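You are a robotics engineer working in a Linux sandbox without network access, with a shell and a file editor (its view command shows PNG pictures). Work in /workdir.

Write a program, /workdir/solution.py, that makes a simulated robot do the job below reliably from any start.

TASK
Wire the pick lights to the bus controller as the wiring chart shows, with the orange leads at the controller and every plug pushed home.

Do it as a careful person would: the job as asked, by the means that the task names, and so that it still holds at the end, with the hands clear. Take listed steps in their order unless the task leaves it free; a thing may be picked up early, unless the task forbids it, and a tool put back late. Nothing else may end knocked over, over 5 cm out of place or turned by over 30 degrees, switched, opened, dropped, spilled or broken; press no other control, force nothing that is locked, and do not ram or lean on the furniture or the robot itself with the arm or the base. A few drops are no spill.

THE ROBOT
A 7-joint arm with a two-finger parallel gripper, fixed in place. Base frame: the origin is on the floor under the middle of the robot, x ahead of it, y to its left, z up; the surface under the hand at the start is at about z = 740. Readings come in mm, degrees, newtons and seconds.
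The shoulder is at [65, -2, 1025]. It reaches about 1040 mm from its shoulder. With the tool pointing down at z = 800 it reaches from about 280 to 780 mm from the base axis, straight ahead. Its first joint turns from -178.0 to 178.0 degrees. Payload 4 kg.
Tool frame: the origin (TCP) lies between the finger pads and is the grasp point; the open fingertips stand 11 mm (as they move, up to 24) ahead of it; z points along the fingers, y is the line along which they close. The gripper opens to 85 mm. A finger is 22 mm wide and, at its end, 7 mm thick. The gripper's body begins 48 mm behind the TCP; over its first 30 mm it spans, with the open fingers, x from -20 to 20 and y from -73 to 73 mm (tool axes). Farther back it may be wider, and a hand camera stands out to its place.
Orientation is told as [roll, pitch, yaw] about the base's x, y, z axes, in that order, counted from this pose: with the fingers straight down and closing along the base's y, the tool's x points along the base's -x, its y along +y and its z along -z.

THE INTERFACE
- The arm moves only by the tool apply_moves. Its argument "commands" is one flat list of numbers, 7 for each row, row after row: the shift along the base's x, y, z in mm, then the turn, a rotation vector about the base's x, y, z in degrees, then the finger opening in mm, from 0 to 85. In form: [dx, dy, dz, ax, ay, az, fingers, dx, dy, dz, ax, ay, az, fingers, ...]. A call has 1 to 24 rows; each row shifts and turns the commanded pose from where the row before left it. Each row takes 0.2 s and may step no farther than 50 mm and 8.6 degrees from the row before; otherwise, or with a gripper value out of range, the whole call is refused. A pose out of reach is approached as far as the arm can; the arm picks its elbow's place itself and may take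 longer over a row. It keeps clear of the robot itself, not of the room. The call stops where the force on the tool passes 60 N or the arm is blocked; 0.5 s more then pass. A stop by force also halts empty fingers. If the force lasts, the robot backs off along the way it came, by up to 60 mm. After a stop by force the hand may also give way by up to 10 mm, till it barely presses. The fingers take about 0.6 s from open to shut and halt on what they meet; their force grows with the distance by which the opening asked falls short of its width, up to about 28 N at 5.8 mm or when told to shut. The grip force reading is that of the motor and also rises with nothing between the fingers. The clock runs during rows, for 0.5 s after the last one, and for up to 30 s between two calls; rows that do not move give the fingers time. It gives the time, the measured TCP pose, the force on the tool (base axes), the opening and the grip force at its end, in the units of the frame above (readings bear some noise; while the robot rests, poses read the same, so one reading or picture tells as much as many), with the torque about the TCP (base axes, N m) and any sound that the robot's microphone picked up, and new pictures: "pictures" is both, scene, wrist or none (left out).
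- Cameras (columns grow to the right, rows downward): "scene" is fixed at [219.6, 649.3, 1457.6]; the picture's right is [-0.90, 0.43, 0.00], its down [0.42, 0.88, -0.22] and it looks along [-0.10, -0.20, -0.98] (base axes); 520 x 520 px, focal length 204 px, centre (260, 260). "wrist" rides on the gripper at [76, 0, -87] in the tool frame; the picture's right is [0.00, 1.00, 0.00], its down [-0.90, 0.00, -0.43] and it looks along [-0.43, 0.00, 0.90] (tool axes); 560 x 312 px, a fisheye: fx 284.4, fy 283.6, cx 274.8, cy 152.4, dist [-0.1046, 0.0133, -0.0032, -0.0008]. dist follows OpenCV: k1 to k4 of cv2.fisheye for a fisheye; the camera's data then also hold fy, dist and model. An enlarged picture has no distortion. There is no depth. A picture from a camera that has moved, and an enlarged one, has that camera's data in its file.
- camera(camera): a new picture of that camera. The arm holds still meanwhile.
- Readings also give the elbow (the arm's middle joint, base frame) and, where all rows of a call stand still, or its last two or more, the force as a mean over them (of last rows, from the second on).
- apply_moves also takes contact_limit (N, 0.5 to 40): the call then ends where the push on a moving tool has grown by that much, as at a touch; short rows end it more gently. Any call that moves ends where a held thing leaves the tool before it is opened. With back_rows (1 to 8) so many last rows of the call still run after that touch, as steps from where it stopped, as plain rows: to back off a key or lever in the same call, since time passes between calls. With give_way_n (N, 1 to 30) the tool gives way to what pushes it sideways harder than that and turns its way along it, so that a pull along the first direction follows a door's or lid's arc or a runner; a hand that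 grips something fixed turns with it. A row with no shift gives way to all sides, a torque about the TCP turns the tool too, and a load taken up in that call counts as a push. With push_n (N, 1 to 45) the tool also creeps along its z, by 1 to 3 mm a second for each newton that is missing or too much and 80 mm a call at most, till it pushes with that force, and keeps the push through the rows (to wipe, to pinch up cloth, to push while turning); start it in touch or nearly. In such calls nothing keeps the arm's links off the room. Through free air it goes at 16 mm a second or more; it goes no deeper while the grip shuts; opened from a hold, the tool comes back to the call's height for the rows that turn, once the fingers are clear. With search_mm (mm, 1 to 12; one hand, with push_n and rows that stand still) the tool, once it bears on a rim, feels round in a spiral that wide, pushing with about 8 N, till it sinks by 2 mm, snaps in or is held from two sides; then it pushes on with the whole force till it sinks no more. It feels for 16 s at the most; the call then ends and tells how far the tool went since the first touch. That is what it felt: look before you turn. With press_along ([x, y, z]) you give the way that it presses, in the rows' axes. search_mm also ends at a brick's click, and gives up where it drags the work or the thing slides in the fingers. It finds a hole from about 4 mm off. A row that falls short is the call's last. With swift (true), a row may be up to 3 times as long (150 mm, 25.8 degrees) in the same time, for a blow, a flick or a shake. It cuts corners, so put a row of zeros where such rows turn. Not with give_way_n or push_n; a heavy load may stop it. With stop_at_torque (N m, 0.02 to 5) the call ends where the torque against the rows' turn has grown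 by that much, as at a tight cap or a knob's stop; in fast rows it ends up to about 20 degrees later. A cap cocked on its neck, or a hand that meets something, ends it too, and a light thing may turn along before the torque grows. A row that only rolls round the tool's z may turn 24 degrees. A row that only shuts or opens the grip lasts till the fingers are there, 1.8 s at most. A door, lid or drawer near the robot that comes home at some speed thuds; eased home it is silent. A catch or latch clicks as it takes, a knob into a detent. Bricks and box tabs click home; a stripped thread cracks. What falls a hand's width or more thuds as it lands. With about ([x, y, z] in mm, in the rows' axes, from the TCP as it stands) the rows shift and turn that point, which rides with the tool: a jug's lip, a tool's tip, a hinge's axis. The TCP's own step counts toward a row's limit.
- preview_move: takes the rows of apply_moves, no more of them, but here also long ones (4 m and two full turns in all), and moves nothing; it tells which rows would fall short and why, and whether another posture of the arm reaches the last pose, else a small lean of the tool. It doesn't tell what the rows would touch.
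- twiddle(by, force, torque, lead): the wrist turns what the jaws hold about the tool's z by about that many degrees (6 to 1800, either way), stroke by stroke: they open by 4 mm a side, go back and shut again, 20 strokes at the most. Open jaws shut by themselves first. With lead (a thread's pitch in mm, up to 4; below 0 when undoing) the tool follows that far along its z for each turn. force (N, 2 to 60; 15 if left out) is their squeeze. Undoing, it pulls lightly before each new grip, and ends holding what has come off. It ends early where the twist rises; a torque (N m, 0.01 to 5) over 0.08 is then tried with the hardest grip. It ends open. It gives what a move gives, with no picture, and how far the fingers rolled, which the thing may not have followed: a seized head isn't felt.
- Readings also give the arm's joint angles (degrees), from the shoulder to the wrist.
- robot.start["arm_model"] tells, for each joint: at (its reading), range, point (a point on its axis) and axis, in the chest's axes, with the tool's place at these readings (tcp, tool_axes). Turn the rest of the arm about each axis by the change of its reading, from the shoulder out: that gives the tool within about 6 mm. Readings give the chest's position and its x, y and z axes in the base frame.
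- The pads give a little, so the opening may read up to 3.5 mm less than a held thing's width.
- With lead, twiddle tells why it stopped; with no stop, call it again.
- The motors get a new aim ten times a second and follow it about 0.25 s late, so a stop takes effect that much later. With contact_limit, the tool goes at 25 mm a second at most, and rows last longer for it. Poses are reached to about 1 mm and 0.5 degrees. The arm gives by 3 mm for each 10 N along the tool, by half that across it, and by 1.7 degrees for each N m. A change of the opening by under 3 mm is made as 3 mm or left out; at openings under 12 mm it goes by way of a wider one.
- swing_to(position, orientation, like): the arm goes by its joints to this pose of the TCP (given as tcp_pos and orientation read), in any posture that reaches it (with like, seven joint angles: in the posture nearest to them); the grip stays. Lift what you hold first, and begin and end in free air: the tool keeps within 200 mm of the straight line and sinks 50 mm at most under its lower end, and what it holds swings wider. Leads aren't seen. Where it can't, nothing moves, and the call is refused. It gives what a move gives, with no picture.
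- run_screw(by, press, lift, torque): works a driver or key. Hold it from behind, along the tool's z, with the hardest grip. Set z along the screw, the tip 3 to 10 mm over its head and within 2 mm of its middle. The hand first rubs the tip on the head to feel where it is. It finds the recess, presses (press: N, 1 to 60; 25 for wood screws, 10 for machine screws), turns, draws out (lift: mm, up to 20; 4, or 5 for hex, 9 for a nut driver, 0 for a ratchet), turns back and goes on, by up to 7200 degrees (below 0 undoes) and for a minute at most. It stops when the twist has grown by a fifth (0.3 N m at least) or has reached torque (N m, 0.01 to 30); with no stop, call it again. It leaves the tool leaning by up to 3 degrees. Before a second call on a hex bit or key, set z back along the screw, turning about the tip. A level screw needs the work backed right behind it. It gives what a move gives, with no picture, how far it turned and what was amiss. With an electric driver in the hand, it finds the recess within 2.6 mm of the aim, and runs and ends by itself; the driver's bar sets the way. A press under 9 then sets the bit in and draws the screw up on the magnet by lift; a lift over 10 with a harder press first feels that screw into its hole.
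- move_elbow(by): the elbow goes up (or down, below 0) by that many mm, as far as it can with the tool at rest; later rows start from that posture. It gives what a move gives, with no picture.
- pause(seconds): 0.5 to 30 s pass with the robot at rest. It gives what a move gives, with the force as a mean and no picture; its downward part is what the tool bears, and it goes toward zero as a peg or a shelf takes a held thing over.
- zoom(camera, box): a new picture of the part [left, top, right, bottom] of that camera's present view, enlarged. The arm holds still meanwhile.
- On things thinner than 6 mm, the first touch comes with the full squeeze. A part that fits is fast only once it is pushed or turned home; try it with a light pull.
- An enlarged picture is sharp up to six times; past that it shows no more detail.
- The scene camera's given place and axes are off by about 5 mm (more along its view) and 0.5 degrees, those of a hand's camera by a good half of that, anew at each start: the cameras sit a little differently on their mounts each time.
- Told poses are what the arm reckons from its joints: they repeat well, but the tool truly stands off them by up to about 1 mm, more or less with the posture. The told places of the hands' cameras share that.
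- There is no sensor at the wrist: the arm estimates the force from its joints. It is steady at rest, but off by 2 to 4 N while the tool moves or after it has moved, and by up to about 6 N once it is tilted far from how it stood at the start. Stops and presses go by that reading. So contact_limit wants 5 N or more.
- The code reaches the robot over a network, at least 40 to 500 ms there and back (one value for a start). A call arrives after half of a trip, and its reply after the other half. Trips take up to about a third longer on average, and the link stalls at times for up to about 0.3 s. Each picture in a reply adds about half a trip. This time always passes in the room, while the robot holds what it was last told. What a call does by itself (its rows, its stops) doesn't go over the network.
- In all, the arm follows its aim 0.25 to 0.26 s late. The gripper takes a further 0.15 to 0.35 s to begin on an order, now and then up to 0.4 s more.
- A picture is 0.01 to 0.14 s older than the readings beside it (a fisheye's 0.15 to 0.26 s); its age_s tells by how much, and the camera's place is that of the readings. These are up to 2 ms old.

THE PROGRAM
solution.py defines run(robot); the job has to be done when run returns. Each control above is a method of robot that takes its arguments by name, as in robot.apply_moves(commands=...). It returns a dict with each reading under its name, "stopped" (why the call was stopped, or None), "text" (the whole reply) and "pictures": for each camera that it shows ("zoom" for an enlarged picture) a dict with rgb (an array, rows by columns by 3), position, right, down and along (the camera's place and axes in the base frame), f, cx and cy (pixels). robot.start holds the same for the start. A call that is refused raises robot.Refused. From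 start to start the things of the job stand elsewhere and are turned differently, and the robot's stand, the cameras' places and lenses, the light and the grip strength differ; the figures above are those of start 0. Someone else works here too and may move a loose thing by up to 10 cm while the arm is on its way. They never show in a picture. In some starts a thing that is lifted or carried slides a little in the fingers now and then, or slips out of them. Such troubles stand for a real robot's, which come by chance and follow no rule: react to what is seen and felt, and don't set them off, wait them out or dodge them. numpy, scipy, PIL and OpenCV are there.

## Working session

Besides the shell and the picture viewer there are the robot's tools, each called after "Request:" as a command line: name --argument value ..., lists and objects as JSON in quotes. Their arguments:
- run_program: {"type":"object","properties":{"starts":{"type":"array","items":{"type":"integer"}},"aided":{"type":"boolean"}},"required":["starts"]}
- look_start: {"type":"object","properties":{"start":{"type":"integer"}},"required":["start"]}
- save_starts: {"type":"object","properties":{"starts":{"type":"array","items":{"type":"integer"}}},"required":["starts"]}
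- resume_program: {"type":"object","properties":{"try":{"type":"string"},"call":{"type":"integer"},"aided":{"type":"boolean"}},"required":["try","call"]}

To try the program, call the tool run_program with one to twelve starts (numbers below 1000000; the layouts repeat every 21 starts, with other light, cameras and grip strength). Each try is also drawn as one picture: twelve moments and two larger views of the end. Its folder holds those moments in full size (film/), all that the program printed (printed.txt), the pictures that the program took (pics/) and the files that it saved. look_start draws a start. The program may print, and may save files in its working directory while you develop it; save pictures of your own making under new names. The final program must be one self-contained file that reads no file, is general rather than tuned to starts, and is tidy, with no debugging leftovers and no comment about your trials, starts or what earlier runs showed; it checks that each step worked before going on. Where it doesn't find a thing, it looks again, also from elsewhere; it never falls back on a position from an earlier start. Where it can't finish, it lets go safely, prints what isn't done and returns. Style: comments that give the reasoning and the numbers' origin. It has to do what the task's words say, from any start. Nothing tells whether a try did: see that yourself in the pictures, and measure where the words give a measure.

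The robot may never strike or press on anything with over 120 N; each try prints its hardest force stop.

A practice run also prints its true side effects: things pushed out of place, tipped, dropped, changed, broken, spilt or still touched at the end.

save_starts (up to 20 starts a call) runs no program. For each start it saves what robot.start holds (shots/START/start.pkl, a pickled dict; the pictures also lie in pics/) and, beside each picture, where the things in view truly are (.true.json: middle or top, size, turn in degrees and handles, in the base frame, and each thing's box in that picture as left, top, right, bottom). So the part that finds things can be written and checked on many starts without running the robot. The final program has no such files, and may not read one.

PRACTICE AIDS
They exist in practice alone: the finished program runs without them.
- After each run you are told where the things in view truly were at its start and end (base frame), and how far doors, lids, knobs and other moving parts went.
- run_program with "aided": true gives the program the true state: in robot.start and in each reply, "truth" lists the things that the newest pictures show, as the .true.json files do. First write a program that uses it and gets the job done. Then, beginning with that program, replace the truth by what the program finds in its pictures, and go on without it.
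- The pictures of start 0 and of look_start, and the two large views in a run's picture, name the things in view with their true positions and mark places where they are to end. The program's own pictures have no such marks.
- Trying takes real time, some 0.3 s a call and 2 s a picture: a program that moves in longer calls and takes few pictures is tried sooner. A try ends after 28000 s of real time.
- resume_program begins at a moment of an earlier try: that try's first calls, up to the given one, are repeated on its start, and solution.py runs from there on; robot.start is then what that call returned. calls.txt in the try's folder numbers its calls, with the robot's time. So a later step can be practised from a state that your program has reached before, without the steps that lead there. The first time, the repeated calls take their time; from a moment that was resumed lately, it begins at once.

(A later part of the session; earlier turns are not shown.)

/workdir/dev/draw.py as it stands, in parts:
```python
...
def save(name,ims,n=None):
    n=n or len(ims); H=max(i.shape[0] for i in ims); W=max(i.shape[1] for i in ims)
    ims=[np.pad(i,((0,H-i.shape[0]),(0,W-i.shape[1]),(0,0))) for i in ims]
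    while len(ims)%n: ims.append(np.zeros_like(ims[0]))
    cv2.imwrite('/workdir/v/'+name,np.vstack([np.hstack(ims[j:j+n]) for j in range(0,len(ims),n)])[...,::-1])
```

Request:
run_program --starts '[20,87,88,90,91,92,93,94,98,100,101,104]'

```text
start 20: the program ran to its end; ended at 510 s after 357 calls; force stops 0; side effects: none; picture: runs/042_start20/film.png
truly, at the start (base frame, mm): orange lead middle [-8.0, 750.0, 744.0]; orange plug middle [83.0, 823.0, 748.0], turned -68.0 degrees; orange plug middle [108.0, 762.0, 748.0], turned -68.0 degrees; teal lead middle [203.0, 483.0, 745.0]; teal plug middle [298.0, 553.0, 748.0], turned -69.0 degrees; teal plug middle [318.0, 490.0, 748.0], turned -70.0 degrees; teal lead middle [475.0, 54.0, 744.0]; teal plug middle [491.0, 170.0, 748.0], turned -24.0 degrees; teal plug middle [551.0, 143.0, 748.0], turned -24.0 degrees; teal lead middle [466.0, 239.0, 744.0]; teal plug middle [526.0, 339.0, 748.0], turned -47.0 degrees; teal plug middle [570.0, 291.0, 748.0], turned -47.0 degrees; teal lead middle [290.0, 336.0, 744.0]; teal plug middle [388.0, 399.0, 748.0], turned -74.0 degrees; teal plug middle [407.0, 336.0, 748.0], turned -74.0 degrees; orange lead middle [141.0, 524.0, 745.0]
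truly, at the end (base frame, mm): orange lead middle [186.0, 567.0, 760.0]; orange plug middle [209.0, 695.0, 776.0], turned -45.0 degrees; orange plug middle [312.0, 592.0, 776.0], turned -45.0 degrees; teal lead middle [301.0, 474.0, 761.0]; teal plug middle [280.0, 624.0, 776.0], turned -45.0 degrees; teal plug middle [454.0, 450.0, 776.0], turned -45.0 degrees; teal lead middle [466.0, 283.0, 760.0]; teal plug middle [525.0, 379.0, 776.0], turned -45.0 degrees; teal plug middle [563.0, 341.0, 776.0], turned -45.0 degrees; teal lead middle [443.0, 331.0, 763.0]; teal plug middle [421.0, 483.0, 776.0], turned -45.0 degrees; teal plug middle [596.0, 309.0, 776.0], turned -45.0 degrees; teal lead middle [363.0, 392.0, 758.0]; teal plug middle [383.0, 521.0, 776.0], turned -45.0 degrees; teal plug middle [492.0, 412.0, 776.0], turned -45.0 degrees; orange lead middle [220.0, 534.0, 759.0]
All six leads are in as the chart shows, and every plug is home.

start 87: the program ran to its end; ended at 524 s after 348 calls; force stops 0; side effects: none; picture: runs/042_start87/film.png
truly, at the start (base frame, mm): orange lead middle [121.0, 465.0, 744.0]; orange plug middle [121.0, 582.0, 748.0], turned -16.0 degrees; orange plug middle [184.0, 563.0, 748.0], turned -16.0 degrees; teal lead middle [224.0, 309.0, 744.0]; teal plug middle [297.0, 400.0, 748.0], turned -55.0 degrees; teal plug middle [335.0, 346.0, 748.0], turned -55.0 degrees; teal lead middle [507.0, -31.0, 743.0]; teal plug middle [509.0, 86.0, 748.0], turned -17.0 degrees; teal plug middle [572.0, 67.0, 748.0], turned -17.0 degrees; teal lead middle [489.0, 222.0, 744.0]; teal plug middle [573.0, 306.0, 748.0], turned -65.0 degrees; teal plug middle [601.0, 246.0, 748.0], turned -65.0 degrees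; teal lead middle [340.0, 264.0, 744.0]; teal plug middle [441.0, 323.0, 748.0], turned -76.0 degrees; teal plug middle [457.0, 259.0, 748.0], turned -76.0 degrees; orange lead middle [270.0, 443.0, 744.0]
truly, at the end (base frame, mm): orange lead middle [292.0, 461.0, 761.0]; orange plug middle [312.0, 592.0, 776.0], turned -45.0 degrees; orange plug middle [422.0, 483.0, 776.0], turned -45.0 degrees; teal lead middle [372.0, 402.0, 764.0]; teal plug middle [351.0, 553.0, 776.0], turned -45.0 degrees; teal plug middle [525.0, 379.0, 776.0], turned -45.0 degrees; teal lead middle [514.0, 260.0, 765.0]; teal plug middle [492.0, 412.0, 776.0], turned -45.0 degrees; teal plug middle [666.0, 238.0, 776.0], turned -45.0 degrees; teal lead middle [541.0, 208.0, 759.0]; teal plug middle [596.0, 309.0, 776.0], turned -45.0 degrees; teal plug middle [634.0, 271.0, 776.0], turned -45.0 degrees; teal lead middle [433.0, 321.0, 758.0]; teal plug middle [454.0, 450.0, 776.0], turned -45.0 degrees; teal plug middle [563.0, 341.0, 776.0], turned -45.0 degrees; orange lead middle [250.0, 505.0, 758.0]
All six leads are in as the chart shows, and every plug is home.

start 88: the program ran to its end; ended at 531 s after 367 calls; force stops 0; side effects: none; picture: runs/042_start88/film.png
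truly, at the start (base frame, mm): orange lead middle [180.0, 616.0, 745.0]; orange plug middle [232.0, 724.0, 748.0], turned -48.0 degrees; orange plug middle [276.0, 675.0, 748.0], turned -48.0 degrees; teal lead middle [215.0, 355.0, 744.0]; teal plug middle [299.0, 437.0, 748.0], turned -62.0 degrees; teal plug middle [330.0, 379.0, 748.0], turned -62.0 degrees; teal lead middle [534.0, 82.0, 744.0]; teal plug middle [643.0, 124.0, 748.0], turned -55.0 degrees; teal lead middle [540.0, 197.0, 744.0]; teal plug middle [572.0, 310.0, 748.0], turned -32.0 degrees; teal plug middle [628.0, 275.0, 748.0], turned -32.0 degrees; teal lead middle [401.0, 357.0, 744.0]; teal plug middle [439.0, 468.0, 748.0], turned -35.0 degrees; teal plug middle [492.0, 430.0, 748.0], turned -35.0 degrees; orange lead middle [190.0, 511.0, 744.0]; orange plug middle [220.0, 624.0, 748.0], turned -31.0 degrees
truly, at the end (base frame, mm): orange lead middle [298.0, 527.0, 761.0]; orange plug middle [315.0, 659.0, 776.0], turned -45.0 degrees; orange plug middle [419.0, 556.0, 776.0], turned -45.0 degrees; teal lead middle [408.0, 437.0, 764.0]; teal plug middle [386.0, 589.0, 776.0], turned -44.0 degrees; teal plug middle [560.0, 415.0, 776.0], turned -45.0 degrees; teal lead middle [572.0, 247.0, 760.0]; teal plug middle [631.0, 344.0, 776.0], turned -45.0 degrees; teal plug middle [669.0, 306.0, 776.0], turned -45.0 degrees; teal lead middle [549.0, 296.0, 762.0]; teal plug middle [528.0, 447.0, 776.0], turned -44.0 degrees; teal plug middle [701.0, 274.0, 776.0], turned -46.0 degrees; teal lead middle [469.0, 357.0, 759.0]; teal plug middle [489.0, 486.0, 776.0], turned -45.0 degrees; teal plug middle [598.0, 377.0, 776.0], turned -45.0 degrees; orange lead middle [327.0, 498.0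, 760.0]
All six leads are in as the chart shows, and every plug is home.

start 90: the program ran to its end; ended at 660 s after 361 calls; force stops 0; side effects: none; picture: runs/042_start90/film.png
truly, at the start (base frame, mm): orange lead middle [183.0, 664.0, 744.0]; orange plug middle [256.0, 756.0, 748.0], turned -55.0 degrees; orange plug middle [294.0, 702.0, 748.0], turned -55.0 degrees; teal lead middle [316.0, 456.0, 744.0]; teal plug middle [412.0, 521.0, 748.0], turned -70.0 degrees; teal plug middle [434.0, 459.0, 748.0], turned -74.0 degrees; teal lead middle [713.0, 92.0, 744.0]; teal plug middle [689.0, 206.0, 748.0], turned -5.0 degrees; teal plug middle [755.0, 200.0, 748.0], turned -5.0 degrees; teal lead middle [490.0, 225.0, 744.0]; teal plug middle [582.0, 301.0, 748.0], turned -73.0 degrees; teal plug middle [602.0, 238.0, 748.0], turned -73.0 degrees; teal lead middle [394.0, 240.0, 744.0]; teal plug middle [454.0, 340.0, 748.0], turned -48.0 degrees; teal plug middle [498.0, 291.0, 748.0], turned -48.0 degrees; orange lead middle [183.0, 557.0, 744.0]
truly, at the end (base frame, mm): orange lead middle [291.0, 532.0, 760.0]; orange plug middle [315.0, 660.0, 776.0], turned -45.0 degrees; orange plug middle [419.0, 556.0, 776.0], turned -45.0 degrees; teal lead middle [409.0, 439.0, 759.0]; teal plug middle [386.0, 589.0, 776.0], turned -44.0 degrees; teal plug middle [560.0, 415.0, 776.0], turned -46.0 degrees; teal lead middle [572.0, 247.0, 760.0]; teal plug middle [631.0, 344.0, 776.0], turned -45.0 degrees; teal plug middle [669.0, 306.0, 776.0], turned -45.0 degrees; teal lead middle [551.0, 295.0, 764.0]; teal plug middle [528.0, 447.0, 776.0], turned -45.0 degrees; teal plug middle [702.0, 274.0, 776.0], turned -46.0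 degrees; teal lead middle [469.0, 357.0, 759.0]; teal plug middle [490.0, 486.0, 776.0], turned -45.0 degrees; teal plug middle [598.0, 377.0, 776.0], turned -45.0 degrees; orange lead middle [328.0, 497.0, 759.0]
All six leads are in as the chart shows, and every plug is home.

start 91: the program ran to its end; ended at 608 s after 358 calls; force stops 0; side effects: none; picture: runs/042_start91/film.png
truly, at the start (base frame, mm): orange lead middle [158.0, 628.0, 744.0]; orange plug middle [233.0, 718.0, 748.0], turned -56.0 degrees; orange plug middle [270.0, 663.0, 748.0], turned -56.0 degrees; teal lead middle [330.0, 356.0, 744.0]; teal plug middle [386.0, 459.0, 748.0], turned -46.0 degrees; teal plug middle [433.0, 411.0, 748.0], turned -46.0 degrees; teal lead middle [552.0, 20.0, 744.0]; teal plug middle [573.0, 135.0, 748.0], turned -27.0 degrees; teal plug middle [632.0, 106.0, 748.0], turned -27.0 degrees; teal lead middle [368.0, 208.0, 744.0]; teal plug middle [431.0, 307.0, 748.0], turned -49.0 degrees; teal plug middle [474.0, 257.0, 748.0], turned -49.0 degrees; teal lead middle [417.0, 329.0, 749.0]; teal plug middle [506.0, 404.0, 748.0], turned -68.0 degrees; teal plug middle [531.0, 343.0, 748.0], turned -68.0 degrees; orange lead middle [218.0, 474.0, 744.0]
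truly, at the end (base frame, mm): orange lead middle [292.0, 531.0, 761.0]; orange plug middle [315.0, 660.0, 776.0], turned -45.0 degrees; orange plug middle [419.0, 556.0, 776.0], turned -45.0 degrees; teal lead middle [407.0, 437.0, 765.0]; teal plug middle [386.0, 589.0, 776.0], turned -44.0 degrees; teal plug middle [560.0, 415.0, 776.0], turned -46.0 degrees; teal lead middle [572.0, 247.0, 759.0]; teal plug middle [631.0, 344.0, 776.0], turned -45.0 degrees; teal plug middle [669.0, 306.0, 776.0], turned -45.0 degrees; teal lead middle [469.0, 356.0, 762.0]; teal plug middle [489.0, 486.0, 776.0], turned -45.0 degrees; teal plug middle [598.0, 377.0, 776.0], turned -45.0 degrees; teal lead middle [550.0, 296.0, 759.0]; teal plug middle [528.0, 447.0, 776.0], turned -44.0 degrees; teal plug middle [702.0, 274.0, 776.0], turned -46.0 degrees; orange lead middle [327.0, 498.0, 759.0]
All six leads are in as the chart shows, and every plug is home.

start 92: the program ran to its end; ended at 718 s after 418 calls; force stops 0; side effects: none; picture: runs/042_start92/film.png
truly, at the start (base frame, mm): orange lead middle [97.0, 758.0, 744.0]; orange plug middle [182.0, 838.0, 748.0], turned -63.0 degrees; orange plug middle [212.0, 779.0, 748.0], turned -63.0 degrees; teal lead middle [315.0, 429.0, 744.0]; teal plug middle [372.0, 532.0, 748.0], turned -46.0 degrees; teal plug middle [418.0, 484.0, 748.0], turned -46.0 degrees; teal lead middle [556.0, 77.0, 744.0]; teal plug middle [563.0, 194.0, 748.0], turned -20.0 degrees; teal plug middle [625.0, 172.0, 748.0], turned -20.0 degrees; teal lead middle [523.0, 206.0, 744.0]; teal plug middle [544.0, 316.0, 748.0], turned -21.0 degrees; teal plug middle [606.0, 292.0, 748.0], turned -21.0 degrees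; teal lead middle [417.0, 297.0, 744.0]; teal plug middle [463.0, 404.0, 748.0], turned -40.0 degrees; teal plug middle [514.0, 362.0, 748.0], turned -40.0 degrees; orange lead middle [230.0, 502.0, 744.0]
truly, at the end (base frame, mm): orange lead middle [256.0, 568.0, 761.0]; orange plug middle [280.0, 695.0, 776.0], turned -45.0 degrees; orange plug middle [383.0, 592.0, 776.0], turned -45.0 degrees; teal lead middle [373.0, 472.0, 761.0]; teal plug middle [351.0, 624.0, 776.0], turned -45.0 degrees; teal plug middle [525.0, 450.0, 776.0], turned -46.0 degrees; teal lead middle [537.0, 282.0, 761.0]; teal plug middle [596.0, 379.0, 776.0], turned -45.0 degrees; teal plug middle [634.0, 341.0, 776.0], turned -45.0 degrees; teal lead middle [512.0, 335.0, 765.0]; teal plug middle [492.0, 482.0, 776.0], turned -45.0 degrees; teal plug middle [666.0, 309.0, 776.0], turned -46.0 degrees; teal lead middle [434.0, 392.0, 759.0]; teal plug middle [454.0, 521.0, 776.0], turned -45.0 degrees; teal plug middle [563.0, 412.0, 776.0], turned -45.0 degrees; orange lead middle [292.0, 533.0, 759.0]
All six leads are in as the chart shows, and every plug is home.

start 93: the program ran to its end; ended at 781 s after 427 calls; force stops 0; side effects: none; picture: runs/042_start93/film.png
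truly, at the start (base frame, mm): orange lead middle [-9.0, 674.0, 744.0]; orange plug middle [93.0, 731.0, 748.0], turned -77.0 degrees; orange plug middle [108.0, 666.0, 748.0], turned -77.0 degrees; teal lead middle [222.0, 404.0, 744.0]; teal plug middle [272.0, 510.0, 748.0], turned -42.0 degrees; teal plug middle [321.0, 466.0, 748.0], turned -41.0 degrees; teal lead middle [513.0, 159.0, 744.0]; teal plug middle [572.0, 260.0, 748.0], turned -46.0 degrees; teal plug middle [617.0, 213.0, 748.0], turned -46.0 degrees; teal lead middle [350.0, 155.0, 744.0]; teal plug middle [378.0, 269.0, 748.0], turned -31.0 degrees; teal plug middle [435.0, 235.0, 748.0], turned -31.0 degrees; teal lead middle [336.0, 285.0, 744.0]; teal plug middle [382.0, 390.0, 748.0], turned -36.0 degrees; teal plug middle [435.0, 351.0, 748.0], turned -36.0 degrees; orange lead middle [99.0, 501.0, 744.0]
truly, at the end (base frame, mm): orange lead middle [217.0, 537.0, 760.0]; orange plug middle [242.0, 662.0, 776.0], turned -45.0 degrees; orange plug middle [351.0, 554.0, 776.0], turned -45.0 degrees; teal lead middle [302.0, 473.0, 763.0]; teal plug middle [280.0, 624.0, 776.0], turned -44.0 degrees; teal plug middle [454.0, 451.0, 776.0], turned -46.0 degrees; teal lead middle [442.0, 332.0, 768.0]; teal plug middle [422.0, 482.0, 776.0], turned -44.0 degrees; teal plug middle [596.0, 309.0, 776.0], turned -45.0 degrees; teal lead middle [466.0, 283.0, 759.0]; teal plug middle [525.0, 380.0, 776.0], turned -45.0 degrees; teal plug middle [563.0, 341.0, 776.0], turned -45.0 degrees; teal lead middle [360.0, 396.0, 759.0]; teal plug middle [383.0, 521.0, 776.0], turned -45.0 degrees; teal plug middle [492.0, 412.0, 776.0], turned -45.0 degrees; orange lead middle [201.0, 559.0, 759.0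]
All six leads are in as the chart shows, and every plug is home.

start 94: the program ran to its end; ended at 457 s after 327 calls; force stops 0; side effects: none; picture: runs/042_start94/film.png
truly, at the start (base frame, mm): orange lead middle [188.0, 467.0, 744.0]; orange plug middle [199.0, 583.0, 748.0], turned -22.0 degrees; orange plug middle [260.0, 558.0, 748.0], turned -22.0 degrees; teal lead middle [305.0, 237.0, 744.0]; teal plug middle [310.0, 354.0, 748.0], turned -19.0 degrees; teal plug middle [372.0, 332.0, 748.0], turned -19.0 degrees; teal lead middle [589.0, 32.0, 744.0]; teal plug middle [630.0, 141.0, 748.0], turned -37.0 degrees; teal plug middle [683.0, 102.0, 748.0], turned -37.0 degrees; teal lead middle [521.0, 190.0, 744.0]; teal plug middle [591.0, 283.0, 748.0], turned -54.0 degrees; teal plug middle [630.0, 230.0, 748.0], turned -54.0 degrees; teal lead middle [417.0, 281.0, 744.0]; teal plug middle [433.0, 397.0, 748.0], turned -24.0 degrees; teal plug middle [493.0, 370.0, 748.0], turned -24.0 degrees; orange lead middle [278.0, 378.0, 744.0]
truly, at the end (base frame, mm): orange lead middle [292.0, 461.0, 761.0]; orange plug middle [315.0, 589.0, 776.0], turned -45.0 degrees; orange plug middle [419.0, 486.0, 776.0], turned -45.0 degrees; teal lead middle [408.0, 367.0, 765.0]; teal plug middle [386.0, 518.0, 776.0], turned -45.0 degrees; teal plug middle [560.0, 344.0, 776.0], turned -45.0 degrees; teal lead middle [550.0, 226.0, 762.0]; teal plug middle [528.0, 377.0, 776.0], turned -45.0 degrees; teal plug middle [702.0, 203.0, 776.0], turned -45.0 degrees; teal lead middle [572.0, 176.0, 760.0]; teal plug middle [631.0, 273.0, 776.0], turned -45.0 degrees; teal plug middle [669.0, 235.0, 776.0], turned -45.0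 degrees; teal lead middle [469.0, 286.0, 759.0]; teal plug middle [489.0, 415.0, 776.0], turned -45.0 degrees; teal plug middle [598.0, 306.0, 776.0], turned -45.0 degrees; orange lead middle [322.0, 434.0, 758.0]
All six leads are in as the chart shows, and every plug is home.

start 98: the program ran to its end; ended at 532 s after 329 calls; force stops 0; side effects: none; picture: runs/042_start98/film.png
truly, at the start (base frame, mm): orange lead middle [158.0, 728.0, 744.0]; orange plug middle [260.0, 785.0, 748.0], turned -77.0 degrees; orange plug middle [275.0, 720.0, 748.0], turned -77.0 degrees; teal lead middle [361.0, 334.0, 744.0]; teal plug middle [351.0, 450.0, 748.0], turned -12.0 degrees; teal plug middle [416.0, 436.0, 748.0], turned -12.0 degrees; teal lead middle [500.0, 47.0, 743.0]; teal plug middle [592.0, 119.0, 748.0], turned -69.0 degrees; teal plug middle [616.0, 57.0, 748.0], turned -69.0 degrees; teal lead middle [453.0, 217.0, 745.0]; teal plug middle [552.0, 281.0, 748.0], turned -74.0 degrees; teal plug middle [570.0, 214.0, 748.0], turned -75.0 degrees; teal lead middle [479.0, 308.0, 744.0]; teal plug middle [504.0, 423.0, 748.0], turned -29.0 degrees; teal plug middle [561.0, 390.0, 748.0], turned -28.0 degrees; orange lead middle [161.0, 566.0, 744.0]
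truly, at the end (base frame, mm): orange lead middle [292.0, 532.0, 760.0]; orange plug middle [316.0, 659.0, 776.0], turned -45.0 degrees; orange plug middle [419.0, 556.0, 776.0], turned -45.0 degrees; teal lead middle [408.0, 438.0, 761.0]; teal plug middle [386.0, 589.0, 776.0], turned -45.0 degrees; teal plug middle [560.0, 415.0, 776.0], turned -45.0 degrees; teal lead middle [572.0, 247.0, 760.0]; teal plug middle [631.0, 344.0, 776.0], turned -45.0 degrees; teal plug middle [669.0, 306.0, 776.0], turned -45.0 degrees; teal lead middle [550.0, 296.0, 763.0]; teal plug middle [528.0, 447.0, 776.0], turned -45.0 degrees; teal plug middle [702.0, 273.0, 776.0], turned -45.0 degrees; teal lead middle [469.0, 357.0, 758.0]; teal plug middle [490.0, 486.0, 776.0], turned -45.0 degrees; teal plug middle [598.0, 377.0, 776.0], turned -45.0 degrees; orange lead middle [328.0, 497.0, 759.0]
All six leads are in as the chart shows, and every plug is home.

start 100: the program ran to its end; ended at 627 s after 423 calls; force stops 0; side effects: none; picture: runs/042_start100/film.png
truly, at the start (base frame, mm): orange lead middle [108.0, 663.0, 744.0]; orange plug middle [191.0, 746.0, 748.0], turned -61.0 degrees; orange plug middle [223.0, 688.0, 748.0], turned -61.0 degrees; teal lead middle [345.0, 349.0, 744.0]; teal plug middle [380.0, 461.0, 748.0], turned -34.0 degrees; teal plug middle [435.0, 424.0, 748.0], turned -34.0 degrees; teal lead middle [580.0, 42.0, 744.0]; teal plug middle [635.0, 145.0, 748.0], turned -45.0 degrees; teal plug middle [682.0, 99.0, 748.0], turned -45.0 degrees; teal lead middle [524.0, 150.0, 744.0]; teal plug middle [549.0, 264.0, 748.0], turned -29.0 degrees; teal plug middle [607.0, 232.0, 748.0], turned -29.0 degrees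; teal lead middle [370.0, 250.0, 744.0]; teal plug middle [431.0, 350.0, 748.0], turned -48.0 degrees; teal plug middle [475.0, 300.0, 748.0], turned -48.0 degrees; orange lead middle [246.0, 515.0, 744.0]
truly, at the end (base frame, mm): orange lead middle [324.0, 501.0, 760.0]; orange plug middle [348.0, 627.0, 776.0], turned -45.0 degrees; orange plug middle [457.0, 518.0, 776.0], turned -45.0 degrees; teal lead middle [409.0, 438.0, 759.0]; teal plug middle [386.0, 589.0, 776.0], turned -45.0 degrees; teal plug middle [560.0, 415.0, 776.0], turned -45.0 degrees; teal lead middle [577.0, 245.0, 760.0]; teal plug middle [631.0, 344.0, 776.0], turned -45.0 degrees; teal plug middle [669.0, 306.0, 776.0], turned -45.0 degrees; teal lead middle [550.0, 296.0, 762.0]; teal plug middle [528.0, 447.0, 776.0], turned -45.0 degrees; teal plug middle [702.0, 273.0, 776.0], turned -45.0 degrees; teal lead middle [469.0, 357.0, 758.0]; teal plug middle [489.0, 486.0, 776.0], turned -45.0 degrees; teal plug middle [598.0, 377.0, 776.0], turned -45.0 degrees; orange lead middle [307.0, 523.0, 759.0]
All six leads are in as the chart shows, and every plug is home.

start 101: the program ran to its end; ended at 503 s after 355 calls; force stops 0; side effects: none; picture: runs/042_start101/film.png
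truly, at the start (base frame, mm): orange lead middle [251.0, 406.0, 745.0]; orange plug middle [310.0, 513.0, 748.0], turned -43.0 degrees; orange plug middle [341.0, 467.0, 749.0], turned -35.0 degrees; teal lead middle [314.0, 158.0, 743.0]; teal plug middle [377.0, 256.0, 748.0], turned -49.0 degrees; teal plug middle [420.0, 206.0, 748.0], turned -49.0 degrees; teal lead middle [616.0, -94.0, 744.0]; teal plug middle [678.0, 5.0, 748.0], turned -48.0 degrees; teal plug middle [722.0, -44.0, 748.0], turned -48.0 degrees; teal lead middle [708.0, 3.0, 746.0]; teal plug middle [775.0, 97.0, 748.0], turned -50.0 degrees; teal plug middle [817.0, 46.0, 748.0], turned -50.0 degrees; teal lead middle [456.0, 81.0, 744.0]; teal plug middle [554.0, 145.0, 748.0], turned -73.0 degrees; teal plug middle [573.0, 82.0, 748.0], turned -73.0 degrees; orange lead middle [325.0, 359.0, 746.0]
truly, at the end (base frame, mm): orange lead middle [434.0, 319.0, 759.0]; orange plug middle [457.0, 447.0, 776.0], turned -45.0 degrees; orange plug middle [560.0, 344.0, 776.0], turned -45.0 degrees; teal lead middle [550.0, 225.0, 763.0]; teal plug middle [528.0, 377.0, 776.0], turned -44.0 degrees; teal plug middle [702.0, 203.0, 776.0], turned -45.0 degrees; teal lead middle [714.0, 35.0, 760.0]; teal plug middle [772.0, 132.0, 776.0], turned -45.0 degrees; teal plug middle [811.0, 94.0, 776.0], turned -45.0 degrees; teal lead middle [691.0, 85.0, 760.0]; teal plug middle [669.0, 235.0, 776.0], turned -45.0 degrees; teal plug middle [843.0, 61.0, 776.0], turned -46.0 degrees; teal lead middle [611.0, 144.0, 759.0]; teal plug middle [631.0, 273.0, 776.0], turned -45.0 degrees; teal plug middle [740.0, 165.0, 776.0], turned -45.0 degrees; orange lead middle [468.0, 286.0, 761.0]
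All six leads are in as the chart shows, and every plug is home.

start 104: the program ran to its end; ended at 471 s after 349 calls; force stops 0; side effects: none; picture: runs/042_start104/film.png
truly, at the start (base frame, mm): orange lead middle [-8.0, 750.0, 744.0]; orange plug middle [84.0, 823.0, 748.0], turned -68.0 degrees; orange plug middle [109.0, 762.0, 748.0], turned -68.0 degrees; teal lead middle [203.0, 483.0, 745.0]; teal plug middle [298.0, 553.0, 748.0], turned -69.0 degrees; teal plug middle [318.0, 490.0, 748.0], turned -70.0 degrees; teal lead middle [475.0, 54.0, 744.0]; teal plug middle [491.0, 170.0, 748.0], turned -24.0 degrees; teal plug middle [551.0, 142.0, 748.0], turned -24.0 degrees; teal lead middle [466.0, 239.0, 744.0]; teal plug middle [526.0, 339.0, 748.0], turned -47.0 degrees; teal plug middle [570.0, 291.0, 748.0], turned -47.0 degrees; teal lead middle [290.0, 336.0, 744.0]; teal plug middle [389.0, 399.0, 748.0], turned -74.0 degrees; teal plug middle [407.0, 336.0, 748.0], turned -74.0 degrees; orange lead middle [141.0, 524.0, 745.0]
truly, at the end (base frame, mm): orange lead middle [186.0, 567.0, 761.0]; orange plug middle [209.0, 695.0, 776.0], turned -45.0 degrees; orange plug middle [313.0, 592.0, 776.0], turned -45.0 degrees; teal lead middle [301.0, 473.0, 762.0]; teal plug middle [280.0, 624.0, 776.0], turned -44.0 degrees; teal plug middle [454.0, 450.0, 776.0], turned -46.0 degrees; teal lead middle [466.0, 283.0, 760.0]; teal plug middle [525.0, 379.0, 776.0], turned -45.0 degrees; teal plug middle [563.0, 341.0, 776.0], turned -45.0 degrees; teal lead middle [443.0, 331.0, 764.0]; teal plug middle [422.0, 482.0, 776.0], turned -45.0 degrees; teal plug middle [596.0, 309.0, 776.0], turned -45.0 degrees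; teal lead middle [363.0, 392.0, 758.0]; teal plug middle [384.0, 521.0, 776.0], turned -45.0 degrees; teal plug middle [492.0, 412.0, 776.0], turned -45.0 degrees; orange lead middle [221.0, 534.0, 759.0]
All six leads are in as the chart shows, and every plug is home.
```

```bash
cd /workdir && md5sum solution.py && ls -d runs/042_* && for d in runs/042_*; do echo "== $d"; cat $d/printed.txt | tail -8; wc -l $d/calls.txt; ls $d | tr '\n' ' '; echo; done; head -30 runs/042_start20/calls.txt; ls runs/042_start20/film runs/042_start20/pics | head -40
```

```text
b8848a54e3ba917cd209469566c2a79d  solution.py
runs/042_start100
runs/042_start101
runs/042_start104
runs/042_start20
runs/042_start87
runs/042_start88
runs/042_start90
runs/042_start91
runs/042_start92
runs/042_start93
runs/042_start94
runs/042_start98
== runs/042_start100
All six leads are in as the chart shows, and every plug is home.
423 runs/042_start100/calls.txt
calls.txt film film.png pics printed.txt solution.py 
== runs/042_start101
All six leads are in as the chart shows, and every plug is home.
355 runs/042_start101/calls.txt
calls.txt film film.png pics printed.txt solution.py 
== runs/042_start104
All six leads are in as the chart shows, and every plug is home.
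349 runs/042_start104/calls.txt
calls.txt film film.png pics printed.txt solution.py 
== runs/042_start20
All six leads are in as the chart shows, and every plug is home.
357 runs/042_start20/calls.txt
calls.txt film film.png pics printed.txt solution.py 
== runs/042_start87
All six leads are in as the chart shows, and every plug is home.
348 runs/042_start87/calls.txt
calls.txt film film.png pics printed.txt solution.py 
== runs/042_start88
All six leads are in as the chart shows, and every plug is home.
367 runs/042_start88/calls.txt
calls.txt film film.png pics printed.txt solution.py 
== runs/042_start90
All six leads are in as the chart shows, and every plug is home.
361 runs/042_start90/calls.txt
calls.txt film film.png pics printed.txt solution.py 
== runs/042_start91
All six leads are in as the chart shows, and every plug is home.
358 runs/042_start91/calls.txt
calls.txt film film.png pics printed.txt solution.py 
== runs/042_start92
All six leads are in as the chart shows, and every plug is home.
418 runs/042_start92/calls.txt
calls.txt film film.png pics printed.txt solution.py 
== runs/042_start93
All six leads are in as the chart shows, and every plug is home.
427 runs/042_start93/calls.txt
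calls.txt film film.png pics printed.txt solution.py 
== runs/042_start94
All six leads are in as the chart shows, and every plug is home.
327 runs/042_start94/calls.txt
calls.txt film film.png pics printed.txt solution.py 
== runs/042_start98
All six leads are in as the chart shows, and every plug is home.
329 runs/042_start98/calls.txt
calls.txt film film.png pics printed.txt solution.py 
1 4.2 s swing_to
2 11.8 s swing_to
3 15.4 s swing_to
4 17.0 s apply_moves
5 17.2 s camera
6 19.5 s apply_moves
7 19.6 s zoom
8 21.1 s apply_moves
9 21.2 s zoom
10 22.9 s apply_moves
11 23.0 s zoom
12 25.5 s apply_moves
13 25.6 s zoom
14 27.5 s apply_moves
15 27.6 s zoom
16 29.5 s apply_moves
17 29.6 s zoom
18 32.1 s apply_moves
19 32.3 s zoom
20 34.0 s apply_moves
21 34.1 s zoom
22 36.7 s move_elbow
23 39.5 s apply_moves
24 39.6 s zoom
25 41.3 s move_elbow
26 43.6 s apply_moves
27 44.0 s zoom
28 46.3 s apply_moves
29 46.4 s zoom
30 48.8 s apply_moves
runs/042_start20/film:
00_0s.png
01_30s.png
02_55s.png
03_78s.png
04_101s.png
05_131s.png
06_173s.png
07_215s.png
08_270s.png
09_337s.png
10_421s.png
11_510s.png

runs/042_start20/pics:
000_scene.json
000_scene.png
000_wrist.json
000_wrist.png
007_wrist.json
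007_wrist.png
009_zoom.json
009_zoom.png
011_zoom.json
011_zoom.png
014_zoom.json
014_zoom.png
016_zoom.json
016_zoom.png
018_zoom.json
018_zoom.png
021_zoom.json
021_zoom.png
023_zoom.json
023_zoom.png
025_zoom.json
025_zoom.png
029_zoom.json
029_zoom.png
033_zoom.json
```

View /workdir/runs/042_start20/film.png

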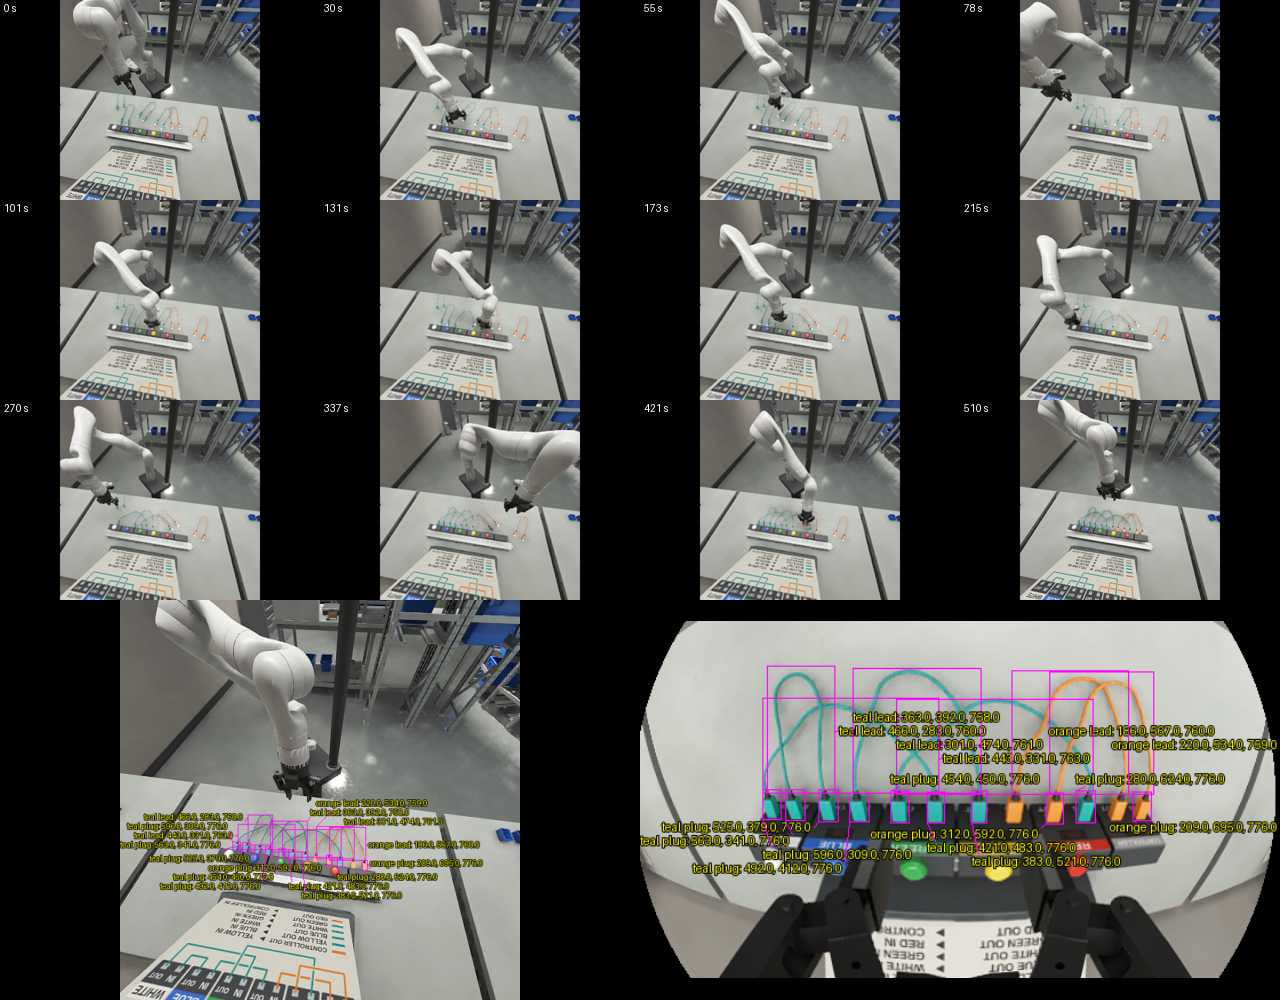

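```bash
cd /workdir && python3 - <<'E'
from PIL import Image, ImageDraw
import glob
ss=[20,87,88,90,91,92,93,94,98,100,101,104]
W,H=560,260
for part in (0,1):
    m=Image.new('RGB',(2*W*1,3*H))
    for i,s in enumerate(ss[part*6:part*6+6]):
        f=sorted(glob.glob(f'runs/042_start{s}/pics/*.png'))
        im=Image.open(f'runs/042_start{s}/film.png').convert('RGB').crop((680,630,1280,910)).resize((W,H))
        ImageDraw.Draw(im).text((4,4),str(s),fill=(255,0,0))
        m.paste(im,((i%2)*W,(i//2)*H))
    m.save(f'/tmp/final_mosaic{part}.png')
for s in ss:
    f=sorted(glob.glob(f'runs/042_start{s}/pics/*.png'))
    print(s,len(f),[x.split('/')[-1] for x in f[-6:]])
E
cat runs/042_start92/calls.txt | awk '{$1="";$2="";$3="";print}' | sort | uniq -c
grep -n "def " solution.py | sed -n 1,200p
```

```text
20 89 ['374_zoom.png', '377_zoom.png', '384_zoom.png', '395_zoom.png', '397_zoom.png', '399_zoom.png']
87 86 ['365_zoom.png', '369_zoom.png', '376_zoom.png', '386_zoom.png', '389_zoom.png', '391_zoom.png']
88 93 ['385_zoom.png', '388_zoom.png', '395_zoom.png', '405_zoom.png', '407_zoom.png', '409_zoom.png']
90 93 ['381_zoom.png', '385_zoom.png', '393_zoom.png', '403_zoom.png', '405_zoom.png', '407_zoom.png']
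91 91 ['377_zoom.png', '381_zoom.png', '389_zoom.png', '399_zoom.png', '401_zoom.png', '403_zoom.png']
92 108 ['442_zoom.png', '445_zoom.png', '452_zoom.png', '461_zoom.png', '463_zoom.png', '466_zoom.png']
93 112 ['455_zoom.png', '459_zoom.png', '461_zoom.png', '472_zoom.png', '474_zoom.png', '476_zoom.png']
94 83 ['342_zoom.png', '345_zoom.png', '352_zoom.png', '363_zoom.png', '365_zoom.png', '367_zoom.png']
98 79 ['347_zoom.png', '350_zoom.png', '357_zoom.png', '368_zoom.png', '370_zoom.png', '372_zoom.png']
100 104 ['444_zoom.png', '447_zoom.png', '455_zoom.png', '465_zoom.png', '467_zoom.png', '469_zoom.png']
101 87 ['370_zoom.png', '373_zoom.png', '381_zoom.png', '391_zoom.png', '393_zoom.png', '395_zoom.png']
104 88 ['365_zoom.png', '369_zoom.png', '376_zoom.png', '385_zoom.png', '388_zoom.png', '390_zoom.png']
    306    apply_moves
      1    camera
      3    move_elbow
      3    swing_to
    105    zoom
47:def unit(v):
51:def heading(yaw):
56:def bearing(v):
60:def wrap(angle):
64:def turned(rotvec):
68:def turn_between(a, b):
76:def axes_of(orientation):
81:def facing(yaw, lean=0.0):
92:    def __init__(self, picture, fault=np.zeros(6), gain=None):
105:    def _bend(self, angle):
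109:    def pixels(self, points):
118:    def rays(self, pixels):
129:    def on_plane(self, pixels, point, normal=UP):
133:    def sample(self, image, points, border=0.0):
138:    def shows(self, points, margin=0.0):
143:    def rgb(self):
150:    def tint(self, colour):
164:    def allow_for_glare(self, colour):
175:def hsv(rgb):
179:def colour_cast(raw):
189:def plane_grid(origin, across, down, xs, ys):
198:    def __init__(self, start):
211:    def forward(self, joints):
222:    def track(self, joints, position, tool, steps=12):
233:    def swivel(self, joints):
242:    def slack(self, position, tool):
255:    def __init__(self, robot):
267:    def note(self, reply):
277:    def heard(self, sound):
283:    def off(self, position, tool=None):
288:    def rows(self, rows, **options):
296:    def row(self, shift=(0, 0, 0), turn=(0, 0, 0)):
299:    def path(self, *poses, step=45.0, **options):
310:    def travel(self, position, tool, **options):
325:    def grip(self, opening):
329:    def is_flipped(self):
334:    def flip_wrist(self):
353:    def camera_pose(self, eye, tool):
357:    def look(self):
360:    def zoom(self, points):
373:    def look_down(self, point, yaw, height, half, back=0.0, aside=0.0):
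396:    def __init__(self, origin, yaw):
401:    def point(self, ahead, left, height):
405:    def place(self, point):
410:    def socket(self, index):
413:    def box(self, aheads, lefts, heights):
417:def module_left(module):
421:def socket_left(index):
425:def socket_name(index):
429:def rail_from_labels(view):
467:def find_rail(arm, first_view):
488:def find_rim(view, rail, socket, reach):
511:def fit_rail(sightings, rail):
514:    def build(x):
517:    def misses(x):
525:    def residuals(x):
534:def rail_from_rims(close_ups, rail, reach):
548:def measure_rail(arm, rail):
575:def read_diagram(view, rail):
622:def read_chart(arm, rail):
651:    def __init__(self, colour, centre, axes):
655:    def lying(cls, colour, centre, yaw):
659:    def yaw(self):
662:    def points(self, local):
665:    def moved(self, change):
669:    def outline(self, view, part):
676:def inside(polygon, pixels, margin):
683:def edge_matches(view, plug, reach):
726:def fit_plug(view, guess, doubt, reaches=(5.0, 3.0, 1.5, 0.8)):
729:    def misses(change):
746:def best_fit(view, guesses, *settings):
759:def locate(view, guess, eye):
778:def seated_plug(rail, socket, colour):
782:def fit_seated(view, rail, colours):
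804:    def __init__(self, view, rail, seated):
819:    def cells(self, points):
825:    def point(self, cell):
828:    def paint(self, image, corners, value):
831:    def cable_ink(self, colour):
837:def lookup(image, cells):
844:def find_plugs(top, colour):
859:    def cover(image, xs, ys):
880:def distinct(found):
890:def cable_exit(drawing, plug):
896:def follow_cable(drawing, plug, limit):
919:def trace(drawing, plug, ends):
935:def trace_costs(top, ends):
945:def pairings(items):
954:def rank_pairings(tops, ends, count, earlier):
970:def strays(view, plug, rear, front, side):
979:def is_covered(view, plug):
992:    def __init__(self, views, rail, middle, plug, mate, others):
1018:    def cells(self, points):
1021:    def point(self, cell):
1024:    def draw(self, images):
1035:    def cable_ink(self, colour):
1042:    def own_outline(self, view, plug):
1053:    def room(self, point, yaw, opening, raised=False):
1066:def seated_curve(first, second):
1078:def cover_cost(link, places):
1087:def plan_order(rail, leads, links, awkward, failures):
1100:    def opening_move(i, k):
1113:    def rest(open_leads, open_links):
1117:    def choices(open_leads, open_links):
1145:def block(xs, ys, zs, spacing):
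1162:def grasp_pose(point, yaw, lean, floor):
1170:def has_room(rail, pose, plugs):
1184:def choose_lean(chain, rail, plug, others, socket=None, along=0):
1200:def body_moves(around, plug):
1213:def cable_moves(around, plug):
1228:def plan_shift(chain, around, plug, others, anchor, tried):
1253:    def hand_at(x, y, yaw, lean, floor):
1285:    def __init__(self, arm, rail, links):
1301:    def open_sockets(self, colour):
1304:    def others(self, plug):
1308:    def survey(self, attempt):
1336:    def next_step(self, tops):
1359:        def awkward(plug):
1367:    def failed_at(self, plug):
1370:    def find_again(self, plug):
1382:    def look_round(self, plug, mate):
1393:    def gaps(self, pair):
1408:    def inspect(self):
1426:    def approach(self, position, tool, opening=PICK_OPENING):
1436:    def lower_and_grip(self, position, tool):
1444:    def let_go(self, came_from=None):
1461:    def shift_lead(self, around, plug, anchor):
1477:    def pick(self, top, plug, lean, along):
1501:    def in_hand(self):
1505:    def pose_for(self, centre, axes=None):
1510:    def check_hold(self):
1515:    def measure_hold(self):
1527:    def carry(self, socket, tip_covered):
1542:    def press(self, travel, latched=False):
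1560:    def entered(self):
1564:    def insert(self, socket):
1585:    def push_home(self, socket, gap):
1603:    def set_down(self, place):
1612:    def plug_in(self, plug, socket):
1640:    def wire(self):
1672:    def stand_clear(self):
1677:def run(robot):
```

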